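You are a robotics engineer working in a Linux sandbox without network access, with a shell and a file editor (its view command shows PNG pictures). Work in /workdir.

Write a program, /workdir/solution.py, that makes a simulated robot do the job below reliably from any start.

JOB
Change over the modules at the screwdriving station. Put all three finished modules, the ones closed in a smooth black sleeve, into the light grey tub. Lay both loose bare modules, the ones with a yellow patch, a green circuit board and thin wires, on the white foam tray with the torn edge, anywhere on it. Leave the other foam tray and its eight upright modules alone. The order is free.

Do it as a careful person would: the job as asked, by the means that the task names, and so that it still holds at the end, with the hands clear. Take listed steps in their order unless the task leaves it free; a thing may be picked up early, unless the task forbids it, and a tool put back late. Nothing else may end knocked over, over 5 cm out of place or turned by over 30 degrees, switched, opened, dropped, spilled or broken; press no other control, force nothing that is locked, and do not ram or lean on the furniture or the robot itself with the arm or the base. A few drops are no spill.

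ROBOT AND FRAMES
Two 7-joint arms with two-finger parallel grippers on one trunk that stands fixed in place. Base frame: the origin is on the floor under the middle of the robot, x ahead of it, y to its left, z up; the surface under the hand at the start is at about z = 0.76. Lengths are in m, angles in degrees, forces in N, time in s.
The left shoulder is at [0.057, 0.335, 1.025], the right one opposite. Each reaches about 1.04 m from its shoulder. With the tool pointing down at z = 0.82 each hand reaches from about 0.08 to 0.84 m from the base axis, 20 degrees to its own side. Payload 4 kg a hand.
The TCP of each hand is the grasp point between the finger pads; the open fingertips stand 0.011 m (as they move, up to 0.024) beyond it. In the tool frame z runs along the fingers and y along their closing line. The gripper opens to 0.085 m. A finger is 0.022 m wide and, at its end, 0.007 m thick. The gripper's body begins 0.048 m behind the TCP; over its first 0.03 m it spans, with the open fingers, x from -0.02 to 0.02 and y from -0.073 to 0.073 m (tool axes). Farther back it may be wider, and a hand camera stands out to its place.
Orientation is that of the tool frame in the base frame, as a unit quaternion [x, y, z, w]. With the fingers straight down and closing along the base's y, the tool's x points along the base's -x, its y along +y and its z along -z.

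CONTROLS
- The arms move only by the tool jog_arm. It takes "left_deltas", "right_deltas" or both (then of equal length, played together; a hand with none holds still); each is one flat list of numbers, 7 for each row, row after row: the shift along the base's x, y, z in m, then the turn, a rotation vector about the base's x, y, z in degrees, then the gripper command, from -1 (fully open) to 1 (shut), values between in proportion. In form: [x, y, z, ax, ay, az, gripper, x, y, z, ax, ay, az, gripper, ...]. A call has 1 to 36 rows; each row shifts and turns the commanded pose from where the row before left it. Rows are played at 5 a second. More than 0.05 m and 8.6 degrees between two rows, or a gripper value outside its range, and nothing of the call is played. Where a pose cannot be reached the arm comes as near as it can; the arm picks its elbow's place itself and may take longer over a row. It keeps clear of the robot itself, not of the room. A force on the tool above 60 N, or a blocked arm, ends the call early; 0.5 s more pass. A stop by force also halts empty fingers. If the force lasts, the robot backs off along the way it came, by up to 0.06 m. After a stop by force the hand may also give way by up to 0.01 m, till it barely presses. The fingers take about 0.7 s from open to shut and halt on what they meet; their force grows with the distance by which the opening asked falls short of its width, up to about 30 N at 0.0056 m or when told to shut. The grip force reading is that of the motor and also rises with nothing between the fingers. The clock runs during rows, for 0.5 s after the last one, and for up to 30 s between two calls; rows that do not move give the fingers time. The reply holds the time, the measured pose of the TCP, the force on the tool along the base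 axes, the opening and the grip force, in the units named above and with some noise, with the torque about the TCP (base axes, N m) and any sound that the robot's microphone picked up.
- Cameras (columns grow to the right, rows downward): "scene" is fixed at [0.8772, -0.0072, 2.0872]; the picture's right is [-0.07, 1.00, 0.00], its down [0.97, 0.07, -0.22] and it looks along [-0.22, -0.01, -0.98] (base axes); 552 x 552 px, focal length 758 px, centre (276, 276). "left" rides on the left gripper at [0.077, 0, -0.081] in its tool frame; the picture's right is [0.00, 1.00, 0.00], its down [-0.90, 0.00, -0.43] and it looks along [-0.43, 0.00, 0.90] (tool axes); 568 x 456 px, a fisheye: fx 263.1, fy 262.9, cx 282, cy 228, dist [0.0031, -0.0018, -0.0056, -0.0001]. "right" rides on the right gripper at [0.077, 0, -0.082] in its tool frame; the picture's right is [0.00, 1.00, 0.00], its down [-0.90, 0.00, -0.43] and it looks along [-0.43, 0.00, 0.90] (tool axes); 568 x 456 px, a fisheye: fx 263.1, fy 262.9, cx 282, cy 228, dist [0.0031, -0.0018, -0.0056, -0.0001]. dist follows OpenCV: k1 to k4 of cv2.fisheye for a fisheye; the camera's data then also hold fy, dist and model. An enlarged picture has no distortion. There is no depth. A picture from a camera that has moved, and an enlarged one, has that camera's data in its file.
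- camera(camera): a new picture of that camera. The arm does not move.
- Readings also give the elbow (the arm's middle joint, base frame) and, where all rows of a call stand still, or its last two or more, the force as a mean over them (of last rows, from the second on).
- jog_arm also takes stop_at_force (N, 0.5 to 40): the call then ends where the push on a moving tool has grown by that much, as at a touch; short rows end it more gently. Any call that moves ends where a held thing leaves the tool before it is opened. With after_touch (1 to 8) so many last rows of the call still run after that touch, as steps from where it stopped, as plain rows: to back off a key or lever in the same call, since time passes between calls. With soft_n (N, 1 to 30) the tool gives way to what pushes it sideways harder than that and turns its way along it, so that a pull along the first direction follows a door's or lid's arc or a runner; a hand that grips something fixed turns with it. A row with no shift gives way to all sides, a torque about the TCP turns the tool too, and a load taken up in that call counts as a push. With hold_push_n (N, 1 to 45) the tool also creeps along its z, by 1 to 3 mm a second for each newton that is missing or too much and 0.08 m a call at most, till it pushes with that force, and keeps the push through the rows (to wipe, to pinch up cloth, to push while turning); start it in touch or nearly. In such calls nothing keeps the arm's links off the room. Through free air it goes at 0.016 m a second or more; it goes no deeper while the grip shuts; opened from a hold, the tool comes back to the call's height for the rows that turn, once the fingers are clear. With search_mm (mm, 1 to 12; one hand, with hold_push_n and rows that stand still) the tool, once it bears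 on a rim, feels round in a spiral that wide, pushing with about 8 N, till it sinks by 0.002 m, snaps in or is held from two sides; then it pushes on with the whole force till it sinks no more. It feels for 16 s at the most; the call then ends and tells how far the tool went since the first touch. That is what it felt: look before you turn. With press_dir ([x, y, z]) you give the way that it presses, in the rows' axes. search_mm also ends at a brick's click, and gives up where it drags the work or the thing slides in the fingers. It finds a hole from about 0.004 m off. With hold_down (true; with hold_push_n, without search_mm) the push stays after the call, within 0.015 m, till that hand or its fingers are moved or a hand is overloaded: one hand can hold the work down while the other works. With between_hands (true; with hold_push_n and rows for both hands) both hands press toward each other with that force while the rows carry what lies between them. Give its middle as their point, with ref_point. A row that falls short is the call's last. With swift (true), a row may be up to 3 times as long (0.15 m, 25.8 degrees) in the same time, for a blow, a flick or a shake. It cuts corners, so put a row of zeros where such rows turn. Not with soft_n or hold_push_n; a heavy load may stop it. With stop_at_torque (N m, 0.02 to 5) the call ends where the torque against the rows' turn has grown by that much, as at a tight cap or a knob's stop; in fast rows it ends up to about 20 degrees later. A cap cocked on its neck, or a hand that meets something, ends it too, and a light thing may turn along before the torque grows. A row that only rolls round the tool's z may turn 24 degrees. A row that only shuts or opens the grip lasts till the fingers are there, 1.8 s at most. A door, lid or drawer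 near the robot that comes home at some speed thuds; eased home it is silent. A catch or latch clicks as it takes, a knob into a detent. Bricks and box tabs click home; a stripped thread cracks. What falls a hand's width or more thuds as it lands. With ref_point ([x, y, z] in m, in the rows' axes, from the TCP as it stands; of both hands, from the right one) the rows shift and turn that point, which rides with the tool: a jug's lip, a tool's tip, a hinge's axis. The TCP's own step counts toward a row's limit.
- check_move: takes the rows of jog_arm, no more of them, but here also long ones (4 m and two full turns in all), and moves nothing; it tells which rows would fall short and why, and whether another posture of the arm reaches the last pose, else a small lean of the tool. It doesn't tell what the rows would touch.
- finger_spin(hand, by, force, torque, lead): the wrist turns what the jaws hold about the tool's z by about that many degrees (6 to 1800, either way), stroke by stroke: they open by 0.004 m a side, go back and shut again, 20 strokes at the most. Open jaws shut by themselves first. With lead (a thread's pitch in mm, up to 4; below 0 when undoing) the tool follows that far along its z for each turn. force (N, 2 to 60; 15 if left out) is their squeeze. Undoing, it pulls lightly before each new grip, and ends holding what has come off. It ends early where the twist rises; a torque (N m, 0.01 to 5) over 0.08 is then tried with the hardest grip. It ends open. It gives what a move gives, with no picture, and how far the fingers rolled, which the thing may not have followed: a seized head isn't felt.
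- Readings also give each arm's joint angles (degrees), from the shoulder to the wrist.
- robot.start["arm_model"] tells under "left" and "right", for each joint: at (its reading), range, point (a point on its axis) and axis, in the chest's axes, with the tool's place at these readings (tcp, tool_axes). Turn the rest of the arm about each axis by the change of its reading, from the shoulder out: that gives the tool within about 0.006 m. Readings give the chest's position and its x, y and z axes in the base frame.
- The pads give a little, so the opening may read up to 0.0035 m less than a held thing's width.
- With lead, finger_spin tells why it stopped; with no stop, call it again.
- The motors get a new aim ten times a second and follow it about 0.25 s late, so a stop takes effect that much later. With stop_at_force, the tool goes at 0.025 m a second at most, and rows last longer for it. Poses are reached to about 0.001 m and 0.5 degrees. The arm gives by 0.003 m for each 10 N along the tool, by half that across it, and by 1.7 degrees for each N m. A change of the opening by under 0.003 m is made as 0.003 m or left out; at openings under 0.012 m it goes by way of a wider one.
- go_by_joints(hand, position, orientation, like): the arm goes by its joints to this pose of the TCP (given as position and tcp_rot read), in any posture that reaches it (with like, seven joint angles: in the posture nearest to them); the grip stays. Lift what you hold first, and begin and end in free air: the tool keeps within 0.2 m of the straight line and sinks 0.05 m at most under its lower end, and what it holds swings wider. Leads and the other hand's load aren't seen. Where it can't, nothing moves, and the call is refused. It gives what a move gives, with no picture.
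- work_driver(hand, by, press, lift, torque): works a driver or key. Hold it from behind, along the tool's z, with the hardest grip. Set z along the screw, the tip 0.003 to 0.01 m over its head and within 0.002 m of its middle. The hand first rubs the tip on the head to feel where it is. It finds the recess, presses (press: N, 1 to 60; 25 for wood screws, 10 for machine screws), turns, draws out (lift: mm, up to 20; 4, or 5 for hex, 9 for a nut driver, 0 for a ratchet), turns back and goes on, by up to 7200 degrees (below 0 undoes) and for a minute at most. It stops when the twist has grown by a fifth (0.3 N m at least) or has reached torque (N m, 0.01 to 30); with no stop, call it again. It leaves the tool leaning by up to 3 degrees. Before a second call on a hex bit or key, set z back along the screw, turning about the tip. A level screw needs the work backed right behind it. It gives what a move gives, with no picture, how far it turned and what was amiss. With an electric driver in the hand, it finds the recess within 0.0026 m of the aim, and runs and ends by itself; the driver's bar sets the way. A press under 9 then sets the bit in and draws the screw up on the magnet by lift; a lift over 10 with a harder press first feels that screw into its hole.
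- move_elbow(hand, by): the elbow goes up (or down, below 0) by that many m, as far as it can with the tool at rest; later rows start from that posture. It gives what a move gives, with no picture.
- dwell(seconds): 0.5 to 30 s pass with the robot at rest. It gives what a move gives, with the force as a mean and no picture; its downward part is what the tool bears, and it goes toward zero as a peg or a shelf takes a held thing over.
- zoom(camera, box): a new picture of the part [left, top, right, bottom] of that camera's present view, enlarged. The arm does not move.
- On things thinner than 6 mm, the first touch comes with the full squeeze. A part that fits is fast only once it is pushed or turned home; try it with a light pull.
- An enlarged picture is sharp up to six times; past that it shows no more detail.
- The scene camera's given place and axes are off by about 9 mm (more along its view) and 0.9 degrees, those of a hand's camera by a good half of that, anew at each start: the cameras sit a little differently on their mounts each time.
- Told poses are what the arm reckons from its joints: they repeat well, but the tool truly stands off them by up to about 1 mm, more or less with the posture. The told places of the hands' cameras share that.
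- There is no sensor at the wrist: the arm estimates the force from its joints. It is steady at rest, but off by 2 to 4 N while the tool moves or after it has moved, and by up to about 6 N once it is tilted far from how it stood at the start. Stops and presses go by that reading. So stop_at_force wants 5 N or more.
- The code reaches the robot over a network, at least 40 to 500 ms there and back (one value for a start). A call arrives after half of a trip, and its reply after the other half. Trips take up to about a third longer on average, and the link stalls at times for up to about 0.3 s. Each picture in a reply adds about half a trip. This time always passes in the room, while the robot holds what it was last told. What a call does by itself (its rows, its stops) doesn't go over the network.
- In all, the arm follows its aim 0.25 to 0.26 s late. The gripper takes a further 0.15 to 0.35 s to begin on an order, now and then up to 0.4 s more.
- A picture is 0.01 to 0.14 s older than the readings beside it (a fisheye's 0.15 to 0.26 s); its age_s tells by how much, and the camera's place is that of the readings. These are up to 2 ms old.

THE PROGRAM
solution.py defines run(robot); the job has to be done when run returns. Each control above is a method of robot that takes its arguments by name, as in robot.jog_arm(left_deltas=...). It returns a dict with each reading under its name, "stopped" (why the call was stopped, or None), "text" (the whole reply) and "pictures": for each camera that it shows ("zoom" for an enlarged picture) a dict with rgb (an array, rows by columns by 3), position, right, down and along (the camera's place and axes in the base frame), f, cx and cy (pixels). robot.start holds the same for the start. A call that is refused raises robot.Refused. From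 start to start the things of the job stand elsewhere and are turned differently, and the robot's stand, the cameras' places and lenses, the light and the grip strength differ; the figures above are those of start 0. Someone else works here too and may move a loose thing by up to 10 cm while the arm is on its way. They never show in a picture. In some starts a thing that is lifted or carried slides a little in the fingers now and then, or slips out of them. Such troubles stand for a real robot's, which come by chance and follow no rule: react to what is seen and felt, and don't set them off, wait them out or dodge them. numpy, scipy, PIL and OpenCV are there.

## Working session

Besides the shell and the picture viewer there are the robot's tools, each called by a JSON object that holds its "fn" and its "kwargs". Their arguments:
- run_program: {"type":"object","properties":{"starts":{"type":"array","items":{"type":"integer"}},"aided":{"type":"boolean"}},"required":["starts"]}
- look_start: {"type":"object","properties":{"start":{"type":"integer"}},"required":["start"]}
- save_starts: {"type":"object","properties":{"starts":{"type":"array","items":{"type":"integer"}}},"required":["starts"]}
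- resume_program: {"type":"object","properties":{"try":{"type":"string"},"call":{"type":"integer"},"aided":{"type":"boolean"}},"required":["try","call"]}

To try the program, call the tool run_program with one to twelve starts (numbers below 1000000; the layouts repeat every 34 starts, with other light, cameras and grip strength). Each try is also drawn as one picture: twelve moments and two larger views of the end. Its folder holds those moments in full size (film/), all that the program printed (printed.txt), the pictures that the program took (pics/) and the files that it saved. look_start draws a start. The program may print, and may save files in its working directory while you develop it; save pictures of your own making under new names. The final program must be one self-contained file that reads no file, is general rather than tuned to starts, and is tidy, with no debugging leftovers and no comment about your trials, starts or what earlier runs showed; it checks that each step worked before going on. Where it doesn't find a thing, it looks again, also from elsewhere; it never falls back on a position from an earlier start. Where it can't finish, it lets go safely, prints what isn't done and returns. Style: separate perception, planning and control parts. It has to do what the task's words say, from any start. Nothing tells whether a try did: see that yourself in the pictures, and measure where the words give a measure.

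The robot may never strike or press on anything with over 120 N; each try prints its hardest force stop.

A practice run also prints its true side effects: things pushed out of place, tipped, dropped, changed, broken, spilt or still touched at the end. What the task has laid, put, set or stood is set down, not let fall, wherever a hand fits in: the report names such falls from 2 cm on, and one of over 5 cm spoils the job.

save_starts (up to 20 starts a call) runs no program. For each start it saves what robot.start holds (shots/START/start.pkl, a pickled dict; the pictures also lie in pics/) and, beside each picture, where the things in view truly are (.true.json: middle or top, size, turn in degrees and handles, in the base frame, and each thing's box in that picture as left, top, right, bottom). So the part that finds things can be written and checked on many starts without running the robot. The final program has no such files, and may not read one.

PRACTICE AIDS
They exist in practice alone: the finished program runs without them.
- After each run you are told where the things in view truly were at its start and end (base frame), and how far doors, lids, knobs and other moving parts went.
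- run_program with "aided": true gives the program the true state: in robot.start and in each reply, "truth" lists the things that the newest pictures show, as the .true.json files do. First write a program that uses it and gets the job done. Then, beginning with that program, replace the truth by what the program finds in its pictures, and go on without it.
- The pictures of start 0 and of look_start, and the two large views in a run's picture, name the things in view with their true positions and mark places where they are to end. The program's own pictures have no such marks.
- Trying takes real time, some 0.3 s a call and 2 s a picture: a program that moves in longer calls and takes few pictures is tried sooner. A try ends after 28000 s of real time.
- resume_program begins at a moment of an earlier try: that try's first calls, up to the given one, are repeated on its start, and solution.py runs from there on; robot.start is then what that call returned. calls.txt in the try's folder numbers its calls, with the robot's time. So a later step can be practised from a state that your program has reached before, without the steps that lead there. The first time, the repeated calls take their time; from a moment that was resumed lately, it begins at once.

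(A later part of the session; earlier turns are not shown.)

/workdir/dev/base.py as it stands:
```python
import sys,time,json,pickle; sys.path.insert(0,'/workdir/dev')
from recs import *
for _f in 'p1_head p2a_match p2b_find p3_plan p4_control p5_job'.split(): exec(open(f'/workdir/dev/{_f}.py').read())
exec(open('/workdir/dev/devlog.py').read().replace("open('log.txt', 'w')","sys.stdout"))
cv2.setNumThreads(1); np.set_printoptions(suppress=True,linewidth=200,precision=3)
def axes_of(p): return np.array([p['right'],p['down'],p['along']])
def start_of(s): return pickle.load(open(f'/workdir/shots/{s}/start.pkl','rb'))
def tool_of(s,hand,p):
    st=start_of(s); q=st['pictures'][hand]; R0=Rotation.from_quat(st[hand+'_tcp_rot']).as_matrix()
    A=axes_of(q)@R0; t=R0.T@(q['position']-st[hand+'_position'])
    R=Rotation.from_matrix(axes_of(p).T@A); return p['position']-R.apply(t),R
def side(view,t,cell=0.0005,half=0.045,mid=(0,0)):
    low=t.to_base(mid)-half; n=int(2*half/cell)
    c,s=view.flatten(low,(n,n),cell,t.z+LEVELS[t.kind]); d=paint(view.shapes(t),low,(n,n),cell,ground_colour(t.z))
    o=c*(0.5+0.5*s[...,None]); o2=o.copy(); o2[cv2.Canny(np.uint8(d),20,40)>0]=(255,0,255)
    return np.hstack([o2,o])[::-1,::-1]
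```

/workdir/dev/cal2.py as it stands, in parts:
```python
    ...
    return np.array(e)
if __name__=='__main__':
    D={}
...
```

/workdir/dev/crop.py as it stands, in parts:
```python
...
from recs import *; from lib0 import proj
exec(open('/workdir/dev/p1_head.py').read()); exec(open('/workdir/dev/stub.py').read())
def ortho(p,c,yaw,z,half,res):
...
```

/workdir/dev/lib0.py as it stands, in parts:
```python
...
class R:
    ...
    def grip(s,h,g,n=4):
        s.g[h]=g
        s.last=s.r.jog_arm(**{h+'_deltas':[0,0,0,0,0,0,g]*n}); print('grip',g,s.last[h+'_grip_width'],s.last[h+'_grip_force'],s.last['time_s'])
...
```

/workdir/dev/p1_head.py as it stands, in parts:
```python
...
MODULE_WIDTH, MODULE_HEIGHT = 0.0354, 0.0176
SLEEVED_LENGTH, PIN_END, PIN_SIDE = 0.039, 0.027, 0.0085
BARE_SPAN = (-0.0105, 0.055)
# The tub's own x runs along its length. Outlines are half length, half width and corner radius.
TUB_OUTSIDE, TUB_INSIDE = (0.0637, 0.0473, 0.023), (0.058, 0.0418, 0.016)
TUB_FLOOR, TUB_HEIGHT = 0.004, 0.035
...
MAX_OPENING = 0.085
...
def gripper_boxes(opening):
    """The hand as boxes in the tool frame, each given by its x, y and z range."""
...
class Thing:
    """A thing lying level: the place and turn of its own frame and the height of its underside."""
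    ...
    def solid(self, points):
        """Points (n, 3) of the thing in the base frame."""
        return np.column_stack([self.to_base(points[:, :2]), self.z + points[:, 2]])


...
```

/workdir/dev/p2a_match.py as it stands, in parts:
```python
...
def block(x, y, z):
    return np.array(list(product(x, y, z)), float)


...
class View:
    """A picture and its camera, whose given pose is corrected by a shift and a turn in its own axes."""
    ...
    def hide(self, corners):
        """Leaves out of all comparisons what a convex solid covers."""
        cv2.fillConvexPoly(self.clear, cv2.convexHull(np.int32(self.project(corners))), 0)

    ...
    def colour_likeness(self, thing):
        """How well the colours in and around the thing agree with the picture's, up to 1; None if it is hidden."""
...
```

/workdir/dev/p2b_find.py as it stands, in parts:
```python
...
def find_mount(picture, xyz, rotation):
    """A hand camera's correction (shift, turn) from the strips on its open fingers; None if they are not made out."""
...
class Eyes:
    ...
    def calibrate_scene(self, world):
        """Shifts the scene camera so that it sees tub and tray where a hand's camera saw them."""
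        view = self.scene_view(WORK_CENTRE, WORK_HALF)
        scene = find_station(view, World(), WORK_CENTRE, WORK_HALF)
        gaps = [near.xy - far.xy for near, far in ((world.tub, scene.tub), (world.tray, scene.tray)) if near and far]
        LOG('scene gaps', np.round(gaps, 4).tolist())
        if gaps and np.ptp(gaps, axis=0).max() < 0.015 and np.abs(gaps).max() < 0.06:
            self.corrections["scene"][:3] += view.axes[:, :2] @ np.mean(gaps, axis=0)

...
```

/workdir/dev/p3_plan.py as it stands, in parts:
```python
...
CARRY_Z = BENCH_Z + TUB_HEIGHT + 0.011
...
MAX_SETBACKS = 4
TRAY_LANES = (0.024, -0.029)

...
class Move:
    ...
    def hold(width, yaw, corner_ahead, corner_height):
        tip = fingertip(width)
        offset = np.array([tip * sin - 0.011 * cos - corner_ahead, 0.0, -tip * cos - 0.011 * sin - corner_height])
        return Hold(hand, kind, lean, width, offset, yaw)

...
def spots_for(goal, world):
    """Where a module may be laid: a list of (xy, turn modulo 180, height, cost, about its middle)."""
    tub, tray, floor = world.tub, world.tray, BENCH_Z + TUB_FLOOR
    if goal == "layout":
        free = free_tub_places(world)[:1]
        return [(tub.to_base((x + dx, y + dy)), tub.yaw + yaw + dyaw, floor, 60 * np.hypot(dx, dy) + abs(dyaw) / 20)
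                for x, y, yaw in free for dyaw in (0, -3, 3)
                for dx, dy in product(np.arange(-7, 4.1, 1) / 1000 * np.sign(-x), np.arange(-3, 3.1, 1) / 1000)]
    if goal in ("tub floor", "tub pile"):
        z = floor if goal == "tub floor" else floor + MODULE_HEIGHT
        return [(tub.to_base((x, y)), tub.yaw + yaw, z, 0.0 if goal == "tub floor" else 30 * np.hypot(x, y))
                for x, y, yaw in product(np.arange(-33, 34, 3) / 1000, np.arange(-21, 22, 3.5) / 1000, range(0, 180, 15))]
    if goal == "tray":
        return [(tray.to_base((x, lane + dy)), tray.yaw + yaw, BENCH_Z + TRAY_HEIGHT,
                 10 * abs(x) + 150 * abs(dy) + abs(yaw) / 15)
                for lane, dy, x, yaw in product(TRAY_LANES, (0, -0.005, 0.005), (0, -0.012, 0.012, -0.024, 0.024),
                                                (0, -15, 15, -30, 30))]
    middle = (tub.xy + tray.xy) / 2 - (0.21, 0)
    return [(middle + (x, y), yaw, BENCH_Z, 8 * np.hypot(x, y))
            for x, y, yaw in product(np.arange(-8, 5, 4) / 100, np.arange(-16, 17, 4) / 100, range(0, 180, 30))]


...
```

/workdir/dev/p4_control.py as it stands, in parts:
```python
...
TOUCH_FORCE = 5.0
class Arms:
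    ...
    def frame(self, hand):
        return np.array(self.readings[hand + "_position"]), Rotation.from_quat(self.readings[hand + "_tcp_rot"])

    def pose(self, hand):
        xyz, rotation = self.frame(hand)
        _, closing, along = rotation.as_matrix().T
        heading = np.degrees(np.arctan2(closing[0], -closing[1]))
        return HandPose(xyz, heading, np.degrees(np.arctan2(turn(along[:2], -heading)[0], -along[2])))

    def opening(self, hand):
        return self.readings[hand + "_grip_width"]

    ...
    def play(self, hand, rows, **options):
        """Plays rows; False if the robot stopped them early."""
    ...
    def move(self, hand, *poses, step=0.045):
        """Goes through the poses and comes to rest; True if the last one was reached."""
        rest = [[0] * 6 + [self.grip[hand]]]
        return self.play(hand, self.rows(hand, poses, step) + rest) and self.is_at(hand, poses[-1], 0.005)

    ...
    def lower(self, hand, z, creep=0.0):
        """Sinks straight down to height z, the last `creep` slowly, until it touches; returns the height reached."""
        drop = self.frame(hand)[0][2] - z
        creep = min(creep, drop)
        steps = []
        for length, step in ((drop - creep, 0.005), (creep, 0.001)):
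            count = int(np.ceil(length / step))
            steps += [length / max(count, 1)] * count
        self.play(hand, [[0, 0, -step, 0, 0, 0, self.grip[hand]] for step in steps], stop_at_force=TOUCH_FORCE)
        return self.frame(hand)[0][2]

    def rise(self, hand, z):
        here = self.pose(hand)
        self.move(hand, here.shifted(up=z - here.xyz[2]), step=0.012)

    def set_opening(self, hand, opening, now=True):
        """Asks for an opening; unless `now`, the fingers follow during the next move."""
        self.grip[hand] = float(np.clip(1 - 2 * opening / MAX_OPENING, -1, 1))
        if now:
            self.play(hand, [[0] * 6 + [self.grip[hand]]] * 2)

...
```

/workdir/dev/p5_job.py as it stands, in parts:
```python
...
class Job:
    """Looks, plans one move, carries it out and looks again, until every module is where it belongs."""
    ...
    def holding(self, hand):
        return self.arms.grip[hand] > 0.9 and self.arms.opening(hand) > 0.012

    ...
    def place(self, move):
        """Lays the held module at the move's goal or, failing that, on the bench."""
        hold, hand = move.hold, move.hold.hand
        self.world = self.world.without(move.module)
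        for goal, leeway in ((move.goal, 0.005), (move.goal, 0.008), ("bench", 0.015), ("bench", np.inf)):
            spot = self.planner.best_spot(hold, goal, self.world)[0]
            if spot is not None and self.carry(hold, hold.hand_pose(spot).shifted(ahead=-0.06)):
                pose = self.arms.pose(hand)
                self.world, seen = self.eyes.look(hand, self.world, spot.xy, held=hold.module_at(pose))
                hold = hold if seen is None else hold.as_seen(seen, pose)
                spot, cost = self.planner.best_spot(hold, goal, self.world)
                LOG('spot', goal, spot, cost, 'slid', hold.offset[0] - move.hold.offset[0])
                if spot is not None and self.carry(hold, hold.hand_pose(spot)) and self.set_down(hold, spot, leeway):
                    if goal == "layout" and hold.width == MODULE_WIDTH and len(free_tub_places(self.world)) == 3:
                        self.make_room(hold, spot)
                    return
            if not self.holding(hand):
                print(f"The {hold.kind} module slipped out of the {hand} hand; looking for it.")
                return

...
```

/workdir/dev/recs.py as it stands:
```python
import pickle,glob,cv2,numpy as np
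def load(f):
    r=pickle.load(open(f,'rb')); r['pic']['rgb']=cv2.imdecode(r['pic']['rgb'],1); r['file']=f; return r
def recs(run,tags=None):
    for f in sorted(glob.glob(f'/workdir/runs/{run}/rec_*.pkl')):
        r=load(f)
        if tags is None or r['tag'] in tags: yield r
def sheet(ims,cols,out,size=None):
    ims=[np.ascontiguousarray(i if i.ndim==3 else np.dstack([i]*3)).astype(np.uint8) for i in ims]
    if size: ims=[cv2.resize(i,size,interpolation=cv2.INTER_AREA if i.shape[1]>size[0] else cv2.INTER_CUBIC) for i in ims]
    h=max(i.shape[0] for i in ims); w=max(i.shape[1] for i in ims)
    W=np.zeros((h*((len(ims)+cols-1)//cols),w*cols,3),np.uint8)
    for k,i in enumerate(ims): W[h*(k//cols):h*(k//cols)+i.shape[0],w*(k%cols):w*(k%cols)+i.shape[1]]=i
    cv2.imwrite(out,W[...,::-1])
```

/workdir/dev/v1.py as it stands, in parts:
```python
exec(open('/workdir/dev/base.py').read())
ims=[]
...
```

View /workdir/dev/o.png

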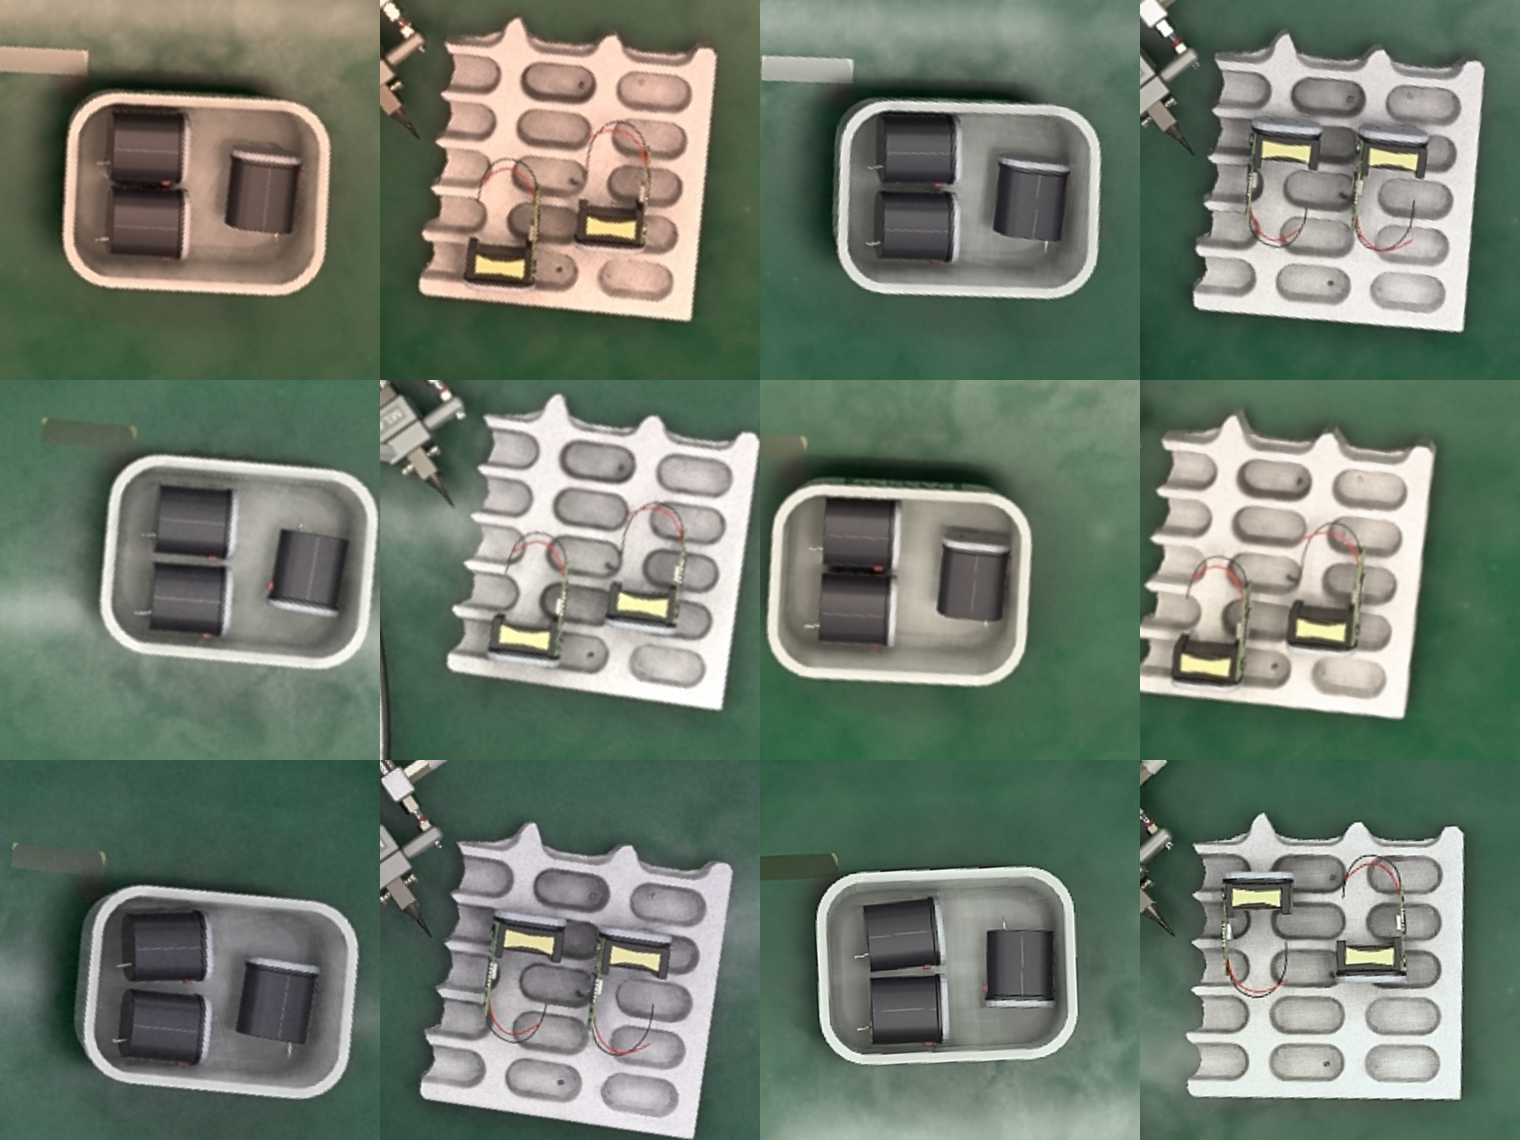

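```bash
cd /workdir && cat > dev/stats.py <<'EOF'
import re,glob,sys,numpy as np,collections
pat=re.compile(r'(sleeved|bare|tub|tray)\(([-\d.]+),([-\d.]+),([-\d.]+),z([\d.]+),L([-\d.]+)\)')
P=lambda l:[(m[0],np.array([float(m[1]),float(m[2])]),float(m[3]),float(m[4]),float(m[5])) for m in pat.findall(l)]
T=collections.defaultdict(list); F=collections.defaultdict(list); E=collections.defaultdict(list)
for d in sorted(sum((glob.glob(f'runs/{a}_start*') for a in sys.argv[1:]),[])):
    truth=[];cam=None
    for l in open(d+'/log.txt'):
        if l.startswith('  ['):
            cam='scene' if 'scene' in l else 'hand'
            if 'TRUTH' in l: truth=P(l)
        if l.startswith('found'):
            f=P(l)
            for k,xy,yaw,z,L in f:
                t=[t for t in truth if t[0]==k and np.linalg.norm(t[1]-xy)<0.009]
                sup={0.76:'bench',0.764:'tub',0.774:'tray'}[z]
                if t: T[cam,k,sup].append((L,d[5:])); E[cam,k,sup].append((np.linalg.norm(t[0][1]-xy)*1000,abs((t[0][2]-yaw+180)%360-180),d[5:]))
                elif not any(g[4]>L and np.linalg.norm(g[1]-xy)<0.021 for g in f): F[cam,k,sup].append((L,d[5:],xy.tolist()))
for key in sorted(set(T)|set(F)):
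    t=sorted(set(T[key])); f=sorted(F[key],reverse=True); e=np.array([a[:2] for a in E[key]])
    print(key,len(T[key]),'true low',t[:3],'\n     false high',len(f),f[:2],'\n     err',np.percentile(e[:,0],[50,95,100]).round(1) if len(e) else '', 'flips',(e[:,1]>20).mean().round(2) if len(e) else '', 'yaw', np.percentile(e[e[:,1]<20,1],[50,95,100]).round(1) if len(e) else '')
EOF
python dev/stats.py 007 008 009 010
```

```text
('hand', 'bare', 'bench') 46 true low [(0.34, '010_start17'), (0.37, '007_start0'), (0.38, '010_start17')] 
     false high 0 [] 
     err [0.8 1.7 1.8] flips 0.0 yaw [0.6 1.3 1.6]
('hand', 'bare', 'tray') 16 true low [(0.29, '008_start7'), (0.31, '009_start12'), (0.32, '008_start5')] 
     false high 0 [] 
     err [1.2 2.3 3.4] flips 0.0 yaw [0.6 1.2 1.4]
('hand', 'sleeved', 'bench') 23 true low [(0.69, '008_start6'), (0.7, '007_start1'), (0.7, '009_start8')] 
     false high 0 [] 
     err [0.7 1.3 1.4] flips 0.0 yaw [0.5 0.9 1.1]
('hand', 'sleeved', 'tray') 41 true low [(0.38, '009_start9'), (0.43, '010_start15'), (0.43, '010_start16')] 
     false high 88 [(0.29, '010_start14', [0.8168, -0.1622]), (0.29, '009_start10', [0.8274, -0.1453])] 
     err [0.9 1.4 1.6] flips 0.0 yaw [0.2 0.8 1.7]
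('hand', 'sleeved', 'tub') 62 true low [(0.32, '008_start5'), (0.38, '010_start16'), (0.39, '010_start17')] 
     false high 1 [(0.17, '009_start9', [0.7828, 0.1413])] 
     err [1.  2.2 2.6] flips 0.0 yaw [0.4 1.1 3.5]
('scene', 'bare', 'bench') 211 true low [(0.28, '008_start7'), (0.35, '010_start17'), (0.36, '008_start3')] 
     false high 0 [] 
     err [2.8 4.8 5.1] flips 0.0 yaw [0.8 2.1 3.6]
('scene', 'bare', 'tray') 60 true low [(0.27, '010_start18'), (0.28, '010_start18'), (0.28, '010_start19')] 
     false high 0 [] 
     err [1.8 3.1 3.8] flips 0.0 yaw [0.5 1.7 3.6]
('scene', 'sleeved', 'bench') 25 true low [(0.54, '010_start17'), (0.62, '010_start17'), (0.64, '008_start3')] 
     false high 85 [(0.22, '010_start15', [0.6865, -0.2907]), (0.22, '010_start15', [0.6865, -0.2907])] 
     err [2.1 4.5 5.8] flips 0.0 yaw [0.4 0.9 1. ]
('scene', 'sleeved', 'tray') 107 true low [(0.28, '008_start7'), (0.29, '008_start7'), (0.32, '010_start17')] 
     false high 13 [(0.22, '010_start17', [0.7479, -0.1281]), (0.21, '010_start17', [0.7479, -0.1282])] 
     err [2.3 4.  6.2] flips 0.14 yaw [0.6 1.9 2.6]
('scene', 'sleeved', 'tub') 283 true low [(0.21, '007_start1'), (0.22, '007_start1'), (0.23, '007_start1')] 
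     false high 81 [(0.26, '009_start13', [0.7554, -0.0358]), (0.26, '009_start13', [0.7553, -0.0358])] 
     err [1.9 4.1 7.9] flips 0.0 yaw [0.4 1.3 2.8]
```

```bash
cd /workdir && cat > dev/feat.py <<'EOF'
exec(open('/workdir/dev/base.py').read())
import re
LOG=lambda *a:None
pat=re.compile(r'(sleeved|bare|tub|tray)\(([-\d.]+),([-\d.]+),([-\d.]+),z([\d.]+),L([-\d.]+)\)')
P=lambda l:[Thing(m[0],np.array([float(m[1]),float(m[2])]),float(m[3]),float(m[4]),float(m[5])) for m in pat.findall(l)]
def views(d):
    """yields (camera, view, found, truth, world) for the logged module searches"""
    cor={'left':np.zeros(6),'right':np.zeros(6),'scene':np.zeros(6)}; n=cam=None; truth=[]; held=None
    for l in open(d+'/log.txt'):
        if l.startswith('  ['):
            n=int(l[3:l.index(']')]); cam=l.split()[1]; held=None
            if 'TRUTH' in l: truth=P(l)
        if l.startswith('mount'):
            r=load(f'{d}/rec_{n:03d}.pkl'); cor[cam]=find_mount(r['pic'],np.array(r['rep'][cam+'_position']),Rotation.from_quat(r['rep'][cam+'_tcp_rot']))
        if l.startswith('scene gaps'):
            r=load(f'{d}/rec_{n:03d}.pkl'); cor['scene'][:3]+=axes_of(r['pic'])[:,:2]@np.mean(eval(l[10:]),axis=0)
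        if l.startswith('held'): held=P(l)[0]
        if l.startswith('found'):
            def make(n=n,cam=cam,held=held):
                r=load(f'{d}/rec_{n:03d}.pkl'); v=View(r['pic'],cor[cam])
                if cam!='scene':
                    xyz,rot=np.array(r['rep'][cam+'_position']),Rotation.from_quat(r['rep'][cam+'_tcp_rot'])
                    for box in gripper_boxes(r['rep'][cam+'_grip_width'])[1:]: v.hide(xyz+rot.apply(block(*[(min(s)-0.002,max(s)+0.002) for s in box])))
                    if held: v.hide(held.solid(block((-0.023,0.023),(-0.02,0.02),(0,MODULE_HEIGHT))))
                v.rec=r; v.held=held
                return v
            yield cam,n,make,P(l),truth
if __name__=='__main__':
    rows=[]
    for d in sorted(sum((glob.glob(f'/workdir/runs/{a}_start*') for a in sys.argv[1:]),[])):
        for cam,n,make,found,truth in views(d):
            if not found: continue
            v=make()
            for m in found:
                true=any(t.kind==m.kind and np.linalg.norm(t.xy-m.xy)<0.009 for t in truth)
                if not true and any(g.likeness>m.likeness and np.linalg.norm(g.xy-m.xy)<0.027 for g in found): continue
                c=v.colour_likeness(m) or 1e-3
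                rows.append(dict(run=d[14:],n=n,cam=cam,m=(m.kind,m.xy,m.yaw,m.z),true=true,e=m.likeness/c,c=c))
    pickle.dump(rows,open('/workdir/dev/feat.pkl','wb'))
    import collections
    G=collections.defaultdict(list)
    for r in rows: G['scene' if r['cam']=='scene' else 'hand',r['m'][0],r['m'][3],r['true']].append((r['e'],r['c']))
    for k in sorted(G):
        a=np.array(G[k]); print(k,len(a),'edge',np.percentile(a[:,0],[0,5,50,95,100]).round(2),'colour',np.percentile(a[:,1],[0,5,50,95,100]).round(2))
EOF
time python dev/feat.py 007 008 009 010
```

```text
('hand', 'bare', 0.76, True) 46 edge [0.57 0.6  0.68 0.72 0.73] colour [0.59 0.61 0.74 0.8  0.83]
('hand', 'bare', 0.774, True) 16 edge [0.55 0.57 0.64 0.68 0.69] colour [0.5  0.53 0.63 0.77 0.77]
('hand', 'sleeved', 0.76, True) 23 edge [0.82 0.83 0.87 0.89 0.9 ] colour [0.82 0.83 0.86 0.9  0.91]
('hand', 'sleeved', 0.764, True) 62 edge [0.51 0.62 0.68 0.78 0.81] colour [0.61 0.62 0.73 0.85 0.86]
('hand', 'sleeved', 0.774, False) 69 edge [  0.34   0.42   0.48   0.55 200.  ] colour [0.   0.34 0.4  0.48 0.53]
('hand', 'sleeved', 0.774, True) 41 edge [0.66 0.7  0.77 0.8  0.81] colour [0.57 0.61 0.79 0.83 0.83]
('scene', 'bare', 0.76, True) 211 edge [0.55 0.59 0.65 0.67 0.69] colour [0.48 0.61 0.75 0.81 0.83]
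('scene', 'bare', 0.774, True) 60 edge [0.5  0.51 0.56 0.6  0.61] colour [0.53 0.54 0.61 0.7  0.74]
('scene', 'sleeved', 0.76, False) 85 edge [0.31 0.31 0.35 0.39 0.39] colour [0.44 0.53 0.55 0.58 0.58]
('scene', 'sleeved', 0.76, True) 25 edge [0.72 0.8  0.85 0.87 0.87] colour [0.75 0.76 0.86 0.9  0.91]
('scene', 'sleeved', 0.764, False) 7 edge [0.44 0.44 0.45 0.51 0.52] colour [0.36 0.37 0.39 0.4  0.41]
('scene', 'sleeved', 0.764, True) 283 edge [0.41 0.57 0.76 0.82 0.85] colour [0.5  0.6  0.78 0.85 0.88]
('scene', 'sleeved', 0.774, False) 8 edge [0.41 0.41 0.43 0.51 0.51] colour [0.36 0.37 0.41 0.45 0.45]
('scene', 'sleeved', 0.774, True) 107 edge [0.54 0.6  0.72 0.79 0.83] colour [0.52 0.54 0.74 0.81 0.84]
real	0m15.490s
user	0m14.480s
sys	0m0.637s
```

```bash
cd /workdir && python - <<'EOF'
import re
def sub(f,a,b,n=1):
    s=open(f).read(); assert s.count(a)>=1,(f,a); open(f,'w').write(s.replace(a,b) if n==0 else s.replace(a,b,n))
sub('dev/p4_control.py','''        """Sinks straight down to height z, the last `creep` slowly, until it touches; returns the height reached."""
        drop = self.frame(hand)[0][2] - z
        creep = min(creep, drop)
        steps = []
        for length, step in ((drop - creep, 0.005), (creep, 0.001)):
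            count = int(np.ceil(length / step))
            steps += [length / max(count, 1)] * count
        self.play(hand, [[0, 0, -step, 0, 0, 0, self.grip[hand]] for step in steps], stop_at_force=TOUCH_FORCE)
        return self.frame(hand)[0][2]
''','''        """Sinks straight down to height z, the last `creep` slowly, until it touches; returns the height reached.

        The force reading can mislead, so an early touch counts only when a further try gets no lower.
        """
        before, level = np.inf, self.frame(hand)[0][2]
        while level > z + max(creep, 0.0025) and before - level > 0.002:
            steps = []
            for length, step in ((level - z - creep, 0.005), (creep, 0.001)):
                count = int(np.ceil(length / step))
                steps += [length / max(count, 1)] * count
            self.play(hand, [[0, 0, -step, 0, 0, 0, self.grip[hand]] for step in steps], stop_at_force=TOUCH_FORCE)
            before, level = level, self.frame(hand)[0][2]
        return level
''')
sub('dev/p5_job.py','((move.goal, 0.005), (move.goal, 0.008),','((move.goal, 0.009), (move.goal, 0.012),')
sub('dev/p3_plan.py','TRAY_LANES = (0.024, -0.029)','TRAY_LANES = (0.033, -0.027)')
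sub('dev/p3_plan.py','(0, -0.012, 0.012, -0.024, 0.024)','(0, -0.008, 0.008, -0.016, 0.016)')
sub('dev/p2b_find.py','0.021','MODULE_SPACING',0)
sub('dev/p1_head.py','BARE_SPAN = (-0.0105, 0.055)\n','BARE_SPAN = (-0.0105, 0.055)\nMODULE_SPACING = 0.027\n')
EOF
cat >> dev/devlog.py <<'EOF'

import os
DROP = 0.0
_carry = Job.carry
_rng = None
def carry(self, hold, pose):
    global _rng
    if _rng is None: _rng = np.random.default_rng(int(abs(self.arms.robot.start['left_position'][0]) * 1e5) + int(self.arms.robot.start['pictures']['scene']['rgb'].sum()) % 1000)
    hand, arms = hold.hand, self.arms
    over = replace(pose, xyz=np.array([*pose.xyz[:2], CARRY_Z - hold.offset[2]]))
    if _rng.random() < DROP and self.holding(hand):
        rows = arms.rows(hand, [over], 0.03) + [[0] * 6 + [1] for _ in range(3)]
        k = int(_rng.integers(max(len(rows) - 10, 0), len(rows) - 3))
        for row in rows[k:]: row[6] = 1 - 2 * (hold.width + 0.006) / MAX_OPENING
        arms.play(hand, rows); arms.set_opening(hand, hold.width + 0.006); arms.rise(hand, over.xyz[2] + 0.03); arms.set_opening(hand, 0)
        LOG('DROPPED', hold.kind)
        return False
    return _carry(self, hold, pose)
Job.carry = carry
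EOF
sed -i 's/^DROP = .*/DROP = 0.3/' dev/devlog.py; bash dev/build.sh
```

```text
1234 ../solution.py
```

{"fn": "run_program", "kwargs": {"starts": [34,35,36,37,38,39], "aided": true}}

```text
start 34: the program ran to its end; ended at 477 s after 164 calls; force stops 0; side effects: none; picture: runs/011_start34/film.png
truly, at the start (base frame, m): finished module middle [0.859, -0.157, 0.783], turned -87.0 degrees; pass tub middle [0.816, 0.102, 0.777], turned -87.0 degrees; finished module middle [0.921, -0.11, 0.783], turned -87.0 degrees; sleeved module middle [0.638, -0.035, 0.769], turned 132.0 degrees; electronics module middle [0.629, 0.18, 0.769], turned 104.0 degrees; torn foam tray top [0.871, -0.122, 0.774], turned -91.0 degrees; electronics module middle [0.549, 0.035, 0.769], turned -154.0 degrees; screwdriver direction switch middle [0.64, -0.394, 0.8], slid to -0.004 (shut -0.004, open 0.004); screwdriver trigger middle [0.688, -0.356, 0.803], turned to -0.0 degrees (shut 0.0, open 3.0); auto-feed screwdriver middle [0.726, -0.303, 0.782], turned -137.0 degrees; clear screw tube middle [0.749, -0.348, 0.823]; separator door middle [0.863, -0.323, 0.974], turned to 0.0 degrees (shut 0.0, open 110.0); vibration dial middle [0.858, -0.391, 1.068], turned to -0.0 degrees (shut -110.0, open 110.0); feeder power switch middle [0.835, -0.463, 1.075], turned to 24.0 degrees (shut -24.0, open 24.0); screwdriver hose bundle middle [0.77, -0.463, 0.767]
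truly, at the end (base frame, m): finished module middle [0.8, 0.081, 0.773], turned -88.0 degrees; pass tub middle [0.816, 0.103, 0.777], turned -87.0 degrees; finished module middle [0.839, 0.082, 0.773], turned -88.0 degrees; sleeved module middle [0.813, 0.141, 0.773], turned 178.0 degrees; electronics module middle [0.87, -0.092, 0.783], turned 0.0 degrees; torn foam tray top [0.872, -0.122, 0.774], turned -91.0 degrees; electronics module middle [0.878, -0.153, 0.783], turned -179.0 degrees; screwdriver direction switch middle [0.64, -0.394, 0.8], slid to -0.004 (shut -0.004, open 0.004); screwdriver trigger middle [0.688, -0.356, 0.803], turned to -0.0 degrees (shut 0.0, open 3.0); auto-feed screwdriver middle [0.726, -0.303, 0.782], turned -137.0 degrees; clear screw tube middle [0.749, -0.348, 0.823]
truly, parts that move: screwdriver direction switch slides from -4 (shut) to 4 (open) mm: -4 at the start, -4 to -4 on the way, -4 at the end; screwdriver trigger turns from 0 (shut) to 3 (open) degrees: -0 at the start, -0 to -0 on the way, -0 at the end; separator door turns from 0 (shut) to 110 (open) degrees: 0 at the start, 0 to 0 on the way, 0 at the end; vibration dial turns from -110 (shut) to 110 (open) degrees: -0 at the start, -0 to -0 on the way, -0 at the end; feeder power switch turns from -24 (shut) to 24 (open) degrees: 24 at the start, 24 to 24 on the way, 24 at the end; manual feed button slides from 0 (shut) to 2 (open) mm: -0 at the start, -0 to -0 on the way, -0 at the end; change bit button slides from 0 (shut) to 2 (open) mm: -0 at the start, -0 to -0 on the way, -0 at the end
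The sleeved module slipped out of the left hand; looking for it.
The sleeved module slipped out of the right hand; looking for it.
Done: three modules in the tub, two on the tray.
cpu 197

start 35: the program ran to its end; ended at 839 s after 243 calls; force stops 0; side effects: none; picture: runs/011_start35/film.png
truly, at the start (base frame, m): finished module middle [0.773, -0.255, 0.783], turned -95.0 degrees; pass tub middle [0.765, 0.008, 0.777], turned -95.0 degrees; finished module middle [0.841, -0.216, 0.783], turned -95.0 degrees; sleeved module middle [0.645, -0.098, 0.769], turned -48.0 degrees; electronics module middle [0.465, 0.044, 0.769], turned 102.0 degrees; torn foam tray top [0.79, -0.222, 0.774], turned -98.0 degrees; electronics module middle [0.539, -0.057, 0.769], turned -1.0 degrees; screwdriver trigger middle [0.577, -0.429, 0.803], turned to -0.0 degrees (shut 0.0, open 3.0); screwdriver direction switch middle [0.525, -0.461, 0.8], slid to -0.004 (shut -0.004, open 0.004); clear screw tube middle [0.639, -0.43, 0.823]; auto-feed screwdriver middle [0.622, -0.382, 0.782], turned -145.0 degrees; separator door middle [0.755, -0.42, 0.974], turned to 0.0 degrees (shut 0.0, open 110.0); tape strip middle [0.703, -0.06, 0.76], turned -95.0 degrees; torn foam tray middle [0.784, -0.222, 0.767], turned -98.0 degrees; screwdriver hose bundle middle [0.645, -0.547, 0.767]
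truly, at the end (base frame, m): finished module middle [0.781, -0.025, 0.773], turned 87.0 degrees; pass tub middle [0.759, -0.007, 0.777], turned -92.0 degrees; finished module middle [0.749, -0.029, 0.788], turned -19.0 degrees; sleeved module middle [0.765, 0.023, 0.773], turned -4.0 degrees; electronics module middle [0.78, -0.253, 0.783], turned -9.0 degrees; torn foam tray top [0.79, -0.222, 0.774], turned -98.0 degrees; electronics module middle [0.791, -0.195, 0.781], turned -10.0 degrees; screwdriver direction switch middle [0.525, -0.461, 0.8], slid to -0.004 (shut -0.004, open 0.004); screwdriver trigger middle [0.577, -0.429, 0.803], turned to -0.0 degrees (shut 0.0, open 3.0); clear screw tube middle [0.639, -0.43, 0.823]; auto-feed screwdriver middle [0.622, -0.382, 0.782], turned -145.0 degrees; screwdriver hose bundle middle [0.645, -0.547, 0.767]; module holder middle [0.728, 0.513, 0.775], turned -92.0 degrees
truly, parts that move: screwdriver trigger turns from 0 (shut) to 3 (open) degrees: -0 at the start, -0 to -0 on the way, -0 at the end; screwdriver direction switch slides from -4 (shut) to 4 (open) mm: -4 at the start, -4 to -4 on the way, -4 at the end; separator door turns from 0 (shut) to 110 (open) degrees: 0 at the start, 0 to 0 on the way, 0 at the end; manual feed button slides from 0 (shut) to 2 (open) mm: -0 at the start, -0 to -0 on the way, -0 at the end; change bit button slides from 0 (shut) to 2 (open) mm: -0 at the start, -0 to -0 on the way, -0 at the end
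The sleeved module slipped out of the right hand; looking for it.
The sleeved module slipped out of the right hand; looking for it.
The sleeved module slipped out of the right hand; looking for it.
The bare module slipped out of the right hand; looking for it.
Not done: 1 sleeved module(s) not seen in the tub
cpu 360

start 36: the program ran to its end; ended at 1579 s after 379 calls; force stops 5, the hardest at 77 N; side effects: electronics module was let fall 3 cm into its place; picture: runs/011_start36/film.png
truly, at the start (base frame, m): finished module middle [0.775, -0.133, 0.783], turned -91.0 degrees; pass tub middle [0.75, 0.128, 0.777], turned -91.0 degrees; finished module middle [0.84, -0.09, 0.783], turned -91.0 degrees; sleeved module middle [0.491, -0.066, 0.769], turned 154.0 degrees; electronics module middle [0.491, 0.099, 0.769], turned 77.0 degrees; torn foam tray top [0.789, -0.1, 0.774], turned -95.0 degrees; electronics module middle [0.593, 0.048, 0.769], turned -176.0 degrees; screwdriver direction switch middle [0.54, -0.355, 0.8], slid to -0.004 (shut -0.004, open 0.004); screwdriver trigger middle [0.59, -0.32, 0.803], turned to -0.0 degrees (shut 0.0, open 3.0); vibration dial middle [0.757, -0.367, 1.068], turned to -0.0 degrees (shut -110.0, open 110.0); clear screw tube middle [0.651, -0.316, 0.823]; separator door middle [0.767, -0.3, 0.974], turned to 0.0 degrees (shut 0.0, open 110.0); tape strip middle [0.692, 0.057, 0.76], turned -92.0 degrees; auto-feed screwdriver middle [0.632, -0.269, 0.782], turned -141.0 degrees
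truly, at the end (base frame, m): finished module middle [0.77, 0.104, 0.773], turned -87.0 degrees; pass tub middle [0.75, 0.128, 0.777], turned -92.0 degrees; finished module middle [0.74, 0.168, 0.773], turned 178.0 degrees; sleeved module middle [0.691, 0.157, 0.779], turned -151.0 degrees; electronics module middle [0.789, -0.068, 0.781], turned -5.0 degrees; torn foam tray top [0.789, -0.097, 0.774], turned -95.0 degrees; electronics module middle [0.742, 0.11, 0.781], turned 93.0 degrees; screwdriver direction switch middle [0.54, -0.355, 0.8], slid to -0.004 (shut -0.004, open 0.004); screwdriver trigger middle [0.59, -0.32, 0.803], turned to -0.0 degrees (shut 0.0, open 3.0); clear screw tube middle [0.651, -0.316, 0.823]; auto-feed screwdriver middle [0.632, -0.269, 0.782], turned -141.0 degrees; screwdriver hose bundle middle [0.664, -0.433, 0.767]; separator door middle [0.767, -0.3, 0.974], turned to 0.0 degrees (shut 0.0, open 110.0); module holder middle [0.681, 0.63, 0.775], turned -88.0 degrees
truly, parts that move: screwdriver direction switch slides from -4 (shut) to 4 (open) mm: -4 at the start, -4 to -4 on the way, -4 at the end; screwdriver trigger turns from 0 (shut) to 3 (open) degrees: -0 at the start, -0 to -0 on the way, -0 at the end; vibration dial turns from -110 (shut) to 110 (open) degrees: -0 at the start, -0 to -0 on the way, -0 at the end; separator door turns from 0 (shut) to 110 (open) degrees: 0 at the start, 0 to 0 on the way, 0 at the end; manual feed button slides from 0 (shut) to 2 (open) mm: -0 at the start, -0 to -0 on the way, -0 at the end; change bit button slides from 0 (shut) to 2 (open) mm: -0 at the start, -0 to -0 on the way, -0 at the end
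The sleeved module slipped out of the left hand; looking for it.
The sleeved module slipped out of the left hand; looking for it.
The bare module slipped out of the right hand; looking for it.
The sleeved module slipped out of the left hand; looking for it.
Not done: 1 sleeved module(s) not seen in the tub; 1 bare module(s) not seen on the tray
cpu 746

start 37: the program ran to its end; ended at 429 s after 142 calls; force stops 0; side effects: electronics module was let fall 3 cm into its place; picture: runs/011_start37/film.png
truly, at the start (base frame, m): finished module middle [0.844, -0.214, 0.783], turned -91.0 degrees; pass tub middle [0.819, 0.048, 0.777], turned -91.0 degrees; finished module middle [0.909, -0.171, 0.783], turned -91.0 degrees; sleeved module middle [0.644, -0.136, 0.769], turned -57.0 degrees; electronics module middle [0.646, 0.071, 0.769], turned -157.0 degrees; torn foam tray top [0.859, -0.18, 0.774], turned -95.0 degrees; electronics module middle [0.612, -0.04, 0.769], turned -96.0 degrees; tape strip middle [0.761, -0.024, 0.76], turned -92.0 degrees; screwdriver direction switch middle [0.609, -0.435, 0.8], slid to -0.004 (shut -0.004, open 0.004); screwdriver trigger middle [0.659, -0.4, 0.803], turned to -0.0 degrees (shut 0.0, open 3.0); auto-feed screwdriver middle [0.701, -0.35, 0.782], turned -141.0 degrees
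truly, at the end (base frame, m): finished module middle [0.8, 0.028, 0.773], turned -92.0 degrees; pass tub middle [0.819, 0.05, 0.777], turned -92.0 degrees; finished module middle [0.839, 0.027, 0.773], turned -92.0 degrees; sleeved module middle [0.824, 0.086, 0.773], turned -4.0 degrees; electronics module middle [0.854, -0.151, 0.783], turned 174.0 degrees; torn foam tray top [0.859, -0.18, 0.774], turned -95.0 degrees; electronics module middle [0.862, -0.211, 0.783], turned 177.0 degrees; screwdriver direction switch middle [0.609, -0.435, 0.8], slid to -0.004 (shut -0.004, open 0.004); screwdriver trigger middle [0.659, -0.4, 0.803], turned to -0.0 degrees (shut 0.0, open 3.0); auto-feed screwdriver middle [0.701, -0.35, 0.782], turned -141.0 degrees; clear screw tube middle [0.72, -0.397, 0.823]; screwdriver hose bundle middle [0.733, -0.513, 0.767]
truly, parts that move: screwdriver direction switch slides from -4 (shut) to 4 (open) mm: -4 at the start, -4 to -4 on the way, -4 at the end; screwdriver trigger turns from 0 (shut) to 3 (open) degrees: -0 at the start, -0 to -0 on the way, -0 at the end; separator door turns from 0 (shut) to 110 (open) degrees: 0 at the start, 0 to 0 on the way, 0 at the end; manual feed button slides from 0 (shut) to 2 (open) mm: -0 at the start, -0 to -0 on the way, -0 at the end; change bit button slides from 0 (shut) to 2 (open) mm: -0 at the start, -0 to -0 on the way, -0 at the end
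The sleeved module slipped out of the right hand; looking for it.
The bare module slipped out of the right hand; looking for it.
Done: three modules in the tub, two on the tray.
cpu 182

start 38: the program ran to its end; ended at 2189 s after 521 calls; force stops 1, the hardest at 60 N; side effects: module tipped; electronics module was let fall 2 cm into its place; picture: runs/011_start38/film.png
truly, at the start (base frame, m): finished module middle [0.814, -0.198, 0.783], turned -90.0 degrees; pass tub middle [0.784, 0.063, 0.777], turned -90.0 degrees; finished module middle [0.878, -0.154, 0.783], turned -90.0 degrees; sleeved module middle [0.666, -0.109, 0.769], turned 148.0 degrees; electronics module middle [0.503, 0.039, 0.769], turned 114.0 degrees; torn foam tray top [0.828, -0.164, 0.774], turned -94.0 degrees; electronics module middle [0.561, -0.101, 0.769], turned -165.0 degrees; screwdriver direction switch middle [0.583, -0.425, 0.8], slid to -0.004 (shut -0.004, open 0.004); screwdriver trigger middle [0.633, -0.389, 0.803], turned to -0.0 degrees (shut 0.0, open 3.0); clear screw tube middle [0.694, -0.384, 0.823]; auto-feed screwdriver middle [0.674, -0.337, 0.782], turned -140.0 degrees; vibration dial middle [0.801, -0.432, 1.068], turned to -0.0 degrees (shut -110.0, open 110.0); separator door middle [0.809, -0.365, 0.974], turned to 0.0 degrees (shut 0.0, open 110.0); screwdriver hose bundle middle [0.71, -0.5, 0.767]; tape strip middle [0.727, -0.01, 0.76], turned -91.0 degrees; screw feeder middle [0.906, -0.478, 0.91], turned -173.0 degrees
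truly, at the end (base frame, m): finished module middle [0.76, 0.03, 0.773], turned -91.0 degrees; pass tub middle [0.784, 0.063, 0.777], turned -91.0 degrees; finished module middle [0.794, 0.065, 0.773], turned -59.0 degrees; sleeved module middle [0.726, 0.122, 0.776], turned -105.0 degrees; electronics module middle [0.74, -0.13, 0.791], turned 8.0 degrees; torn foam tray top [0.828, -0.164, 0.774], turned -94.0 degrees; electronics module middle [0.781, -0.194, 0.783], turned -137.0 degrees; screwdriver direction switch middle [0.583, -0.425, 0.8], slid to -0.004 (shut -0.004, open 0.004); screwdriver trigger middle [0.633, -0.389, 0.803], turned to -0.0 degrees (shut 0.0, open 3.0); auto-feed screwdriver middle [0.674, -0.337, 0.782], turned -140.0 degrees; clear screw tube middle [0.694, -0.384, 0.823]; screwdriver hose bundle middle [0.71, -0.5, 0.767]; module holder middle [0.705, 0.563, 0.775], turned -87.0 degrees; vibration dial middle [0.8, -0.433, 1.068], turned to 0.0 degrees (shut -110.0, open 110.0)
truly, parts that move: screwdriver direction switch slides from -4 (shut) to 4 (open) mm: -4 at the start, -4 to -4 on the way, -4 at the end; screwdriver trigger turns from 0 (shut) to 3 (open) degrees: -0 at the start, -0 to -0 on the way, -0 at the end; vibration dial turns from -110 (shut) to 110 (open) degrees: -0 at the start, -0 to -0 on the way, 0 at the end; separator door turns from 0 (shut) to 110 (open) degrees: 0 at the start, 0 to 0 on the way, 0 at the end; manual feed button slides from 0 (shut) to 2 (open) mm: -0 at the start, -0 to -0 on the way, -0 at the end; change bit button slides from 0 (shut) to 2 (open) mm: -0 at the start, -0 to -0 on the way, -0 at the end
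The sleeved module slipped out of the left hand; looking for it.
The sleeved module slipped out of the right hand; looking for it.
The bare module slipped out of the right hand; looking for it.
The bare module slipped out of the right hand; looking for it.
Not done: 1 sleeved module(s) not seen in the tub; 1 bare module(s) not seen on the tray
cpu 1030

start 39: the program ran to its end; ended at 422 s after 130 calls; force stops 0; side effects: none; picture: runs/011_start39/film.png
truly, at the start (base frame, m): finished module middle [0.82, -0.284, 0.783], turned -95.0 degrees; pass tub middle [0.812, -0.022, 0.777], turned -95.0 degrees; finished module middle [0.888, -0.246, 0.783], turned -95.0 degrees; sleeved module middle [0.712, -0.172, 0.769], turned -7.0 degrees; electronics module middle [0.713, 0.128, 0.769], turned -2.0 degrees; torn foam tray top [0.837, -0.252, 0.774], turned -99.0 degrees; electronics module middle [0.719, -0.022, 0.769], turned 89.0 degrees; screwdriver direction switch middle [0.571, -0.49, 0.8], slid to -0.004 (shut -0.004, open 0.004); screwdriver trigger middle [0.623, -0.458, 0.803], turned to -0.0 degrees (shut 0.0, open 3.0); clear screw tube middle [0.684, -0.459, 0.823]; auto-feed screwdriver middle [0.668, -0.411, 0.782], turned -145.0 degrees; separator door middle [0.801, -0.45, 0.974], turned to 0.0 degrees (shut 0.0, open 110.0); tape strip middle [0.75, -0.089, 0.76], turned -96.0 degrees; vibration dial middle [0.787, -0.516, 1.068], turned to -0.0 degrees (shut -110.0, open 110.0)
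truly, at the end (base frame, m): finished module middle [0.761, -0.092, 0.78], turned -53.0 degrees; pass tub middle [0.812, -0.022, 0.777], turned -95.0 degrees; finished module middle [0.818, -0.048, 0.773], turned -97.0 degrees; sleeved module middle [0.813, 0.004, 0.773], turned -5.0 degrees; electronics module middle [0.829, -0.282, 0.783], turned -9.0 degrees; torn foam tray top [0.837, -0.252, 0.774], turned -98.0 degrees; electronics module middle [0.839, -0.222, 0.783], turned -8.0 degrees; screwdriver direction switch middle [0.571, -0.49, 0.8], slid to -0.004 (shut -0.004, open 0.004); screwdriver trigger middle [0.623, -0.458, 0.803], turned to -0.0 degrees (shut 0.0, open 3.0); auto-feed screwdriver middle [0.668, -0.411, 0.782], turned -145.0 degrees; clear screw tube middle [0.684, -0.459, 0.823]; screwdriver hose bundle middle [0.69, -0.576, 0.767]
truly, parts that move: screwdriver direction switch slides from -4 (shut) to 4 (open) mm: -4 at the start, -4 to -4 on the way, -4 at the end; screwdriver trigger turns from 0 (shut) to 3 (open) degrees: -0 at the start, -0 to -0 on the way, -0 at the end; separator door turns from 0 (shut) to 110 (open) degrees: 0 at the start, 0 to 0 on the way, 0 at the end; vibration dial turns from -110 (shut) to 110 (open) degrees: -0 at the start, -0 to -0 on the way, -0 at the end; manual feed button slides from 0 (shut) to 2 (open) mm: -0 at the start, -0 to -0 on the way, -0 at the end; change bit button slides from 0 (shut) to 2 (open) mm: -0 at the start, -0 to -0 on the way, -0 at the end
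The sleeved module slipped out of the left hand; looking for it.
The sleeved module slipped out of the right hand; looking for it.
The sleeved module slipped out of the right hand; looking for it.
Not done: 1 sleeved module(s) not seen in the tub
cpu 195
```

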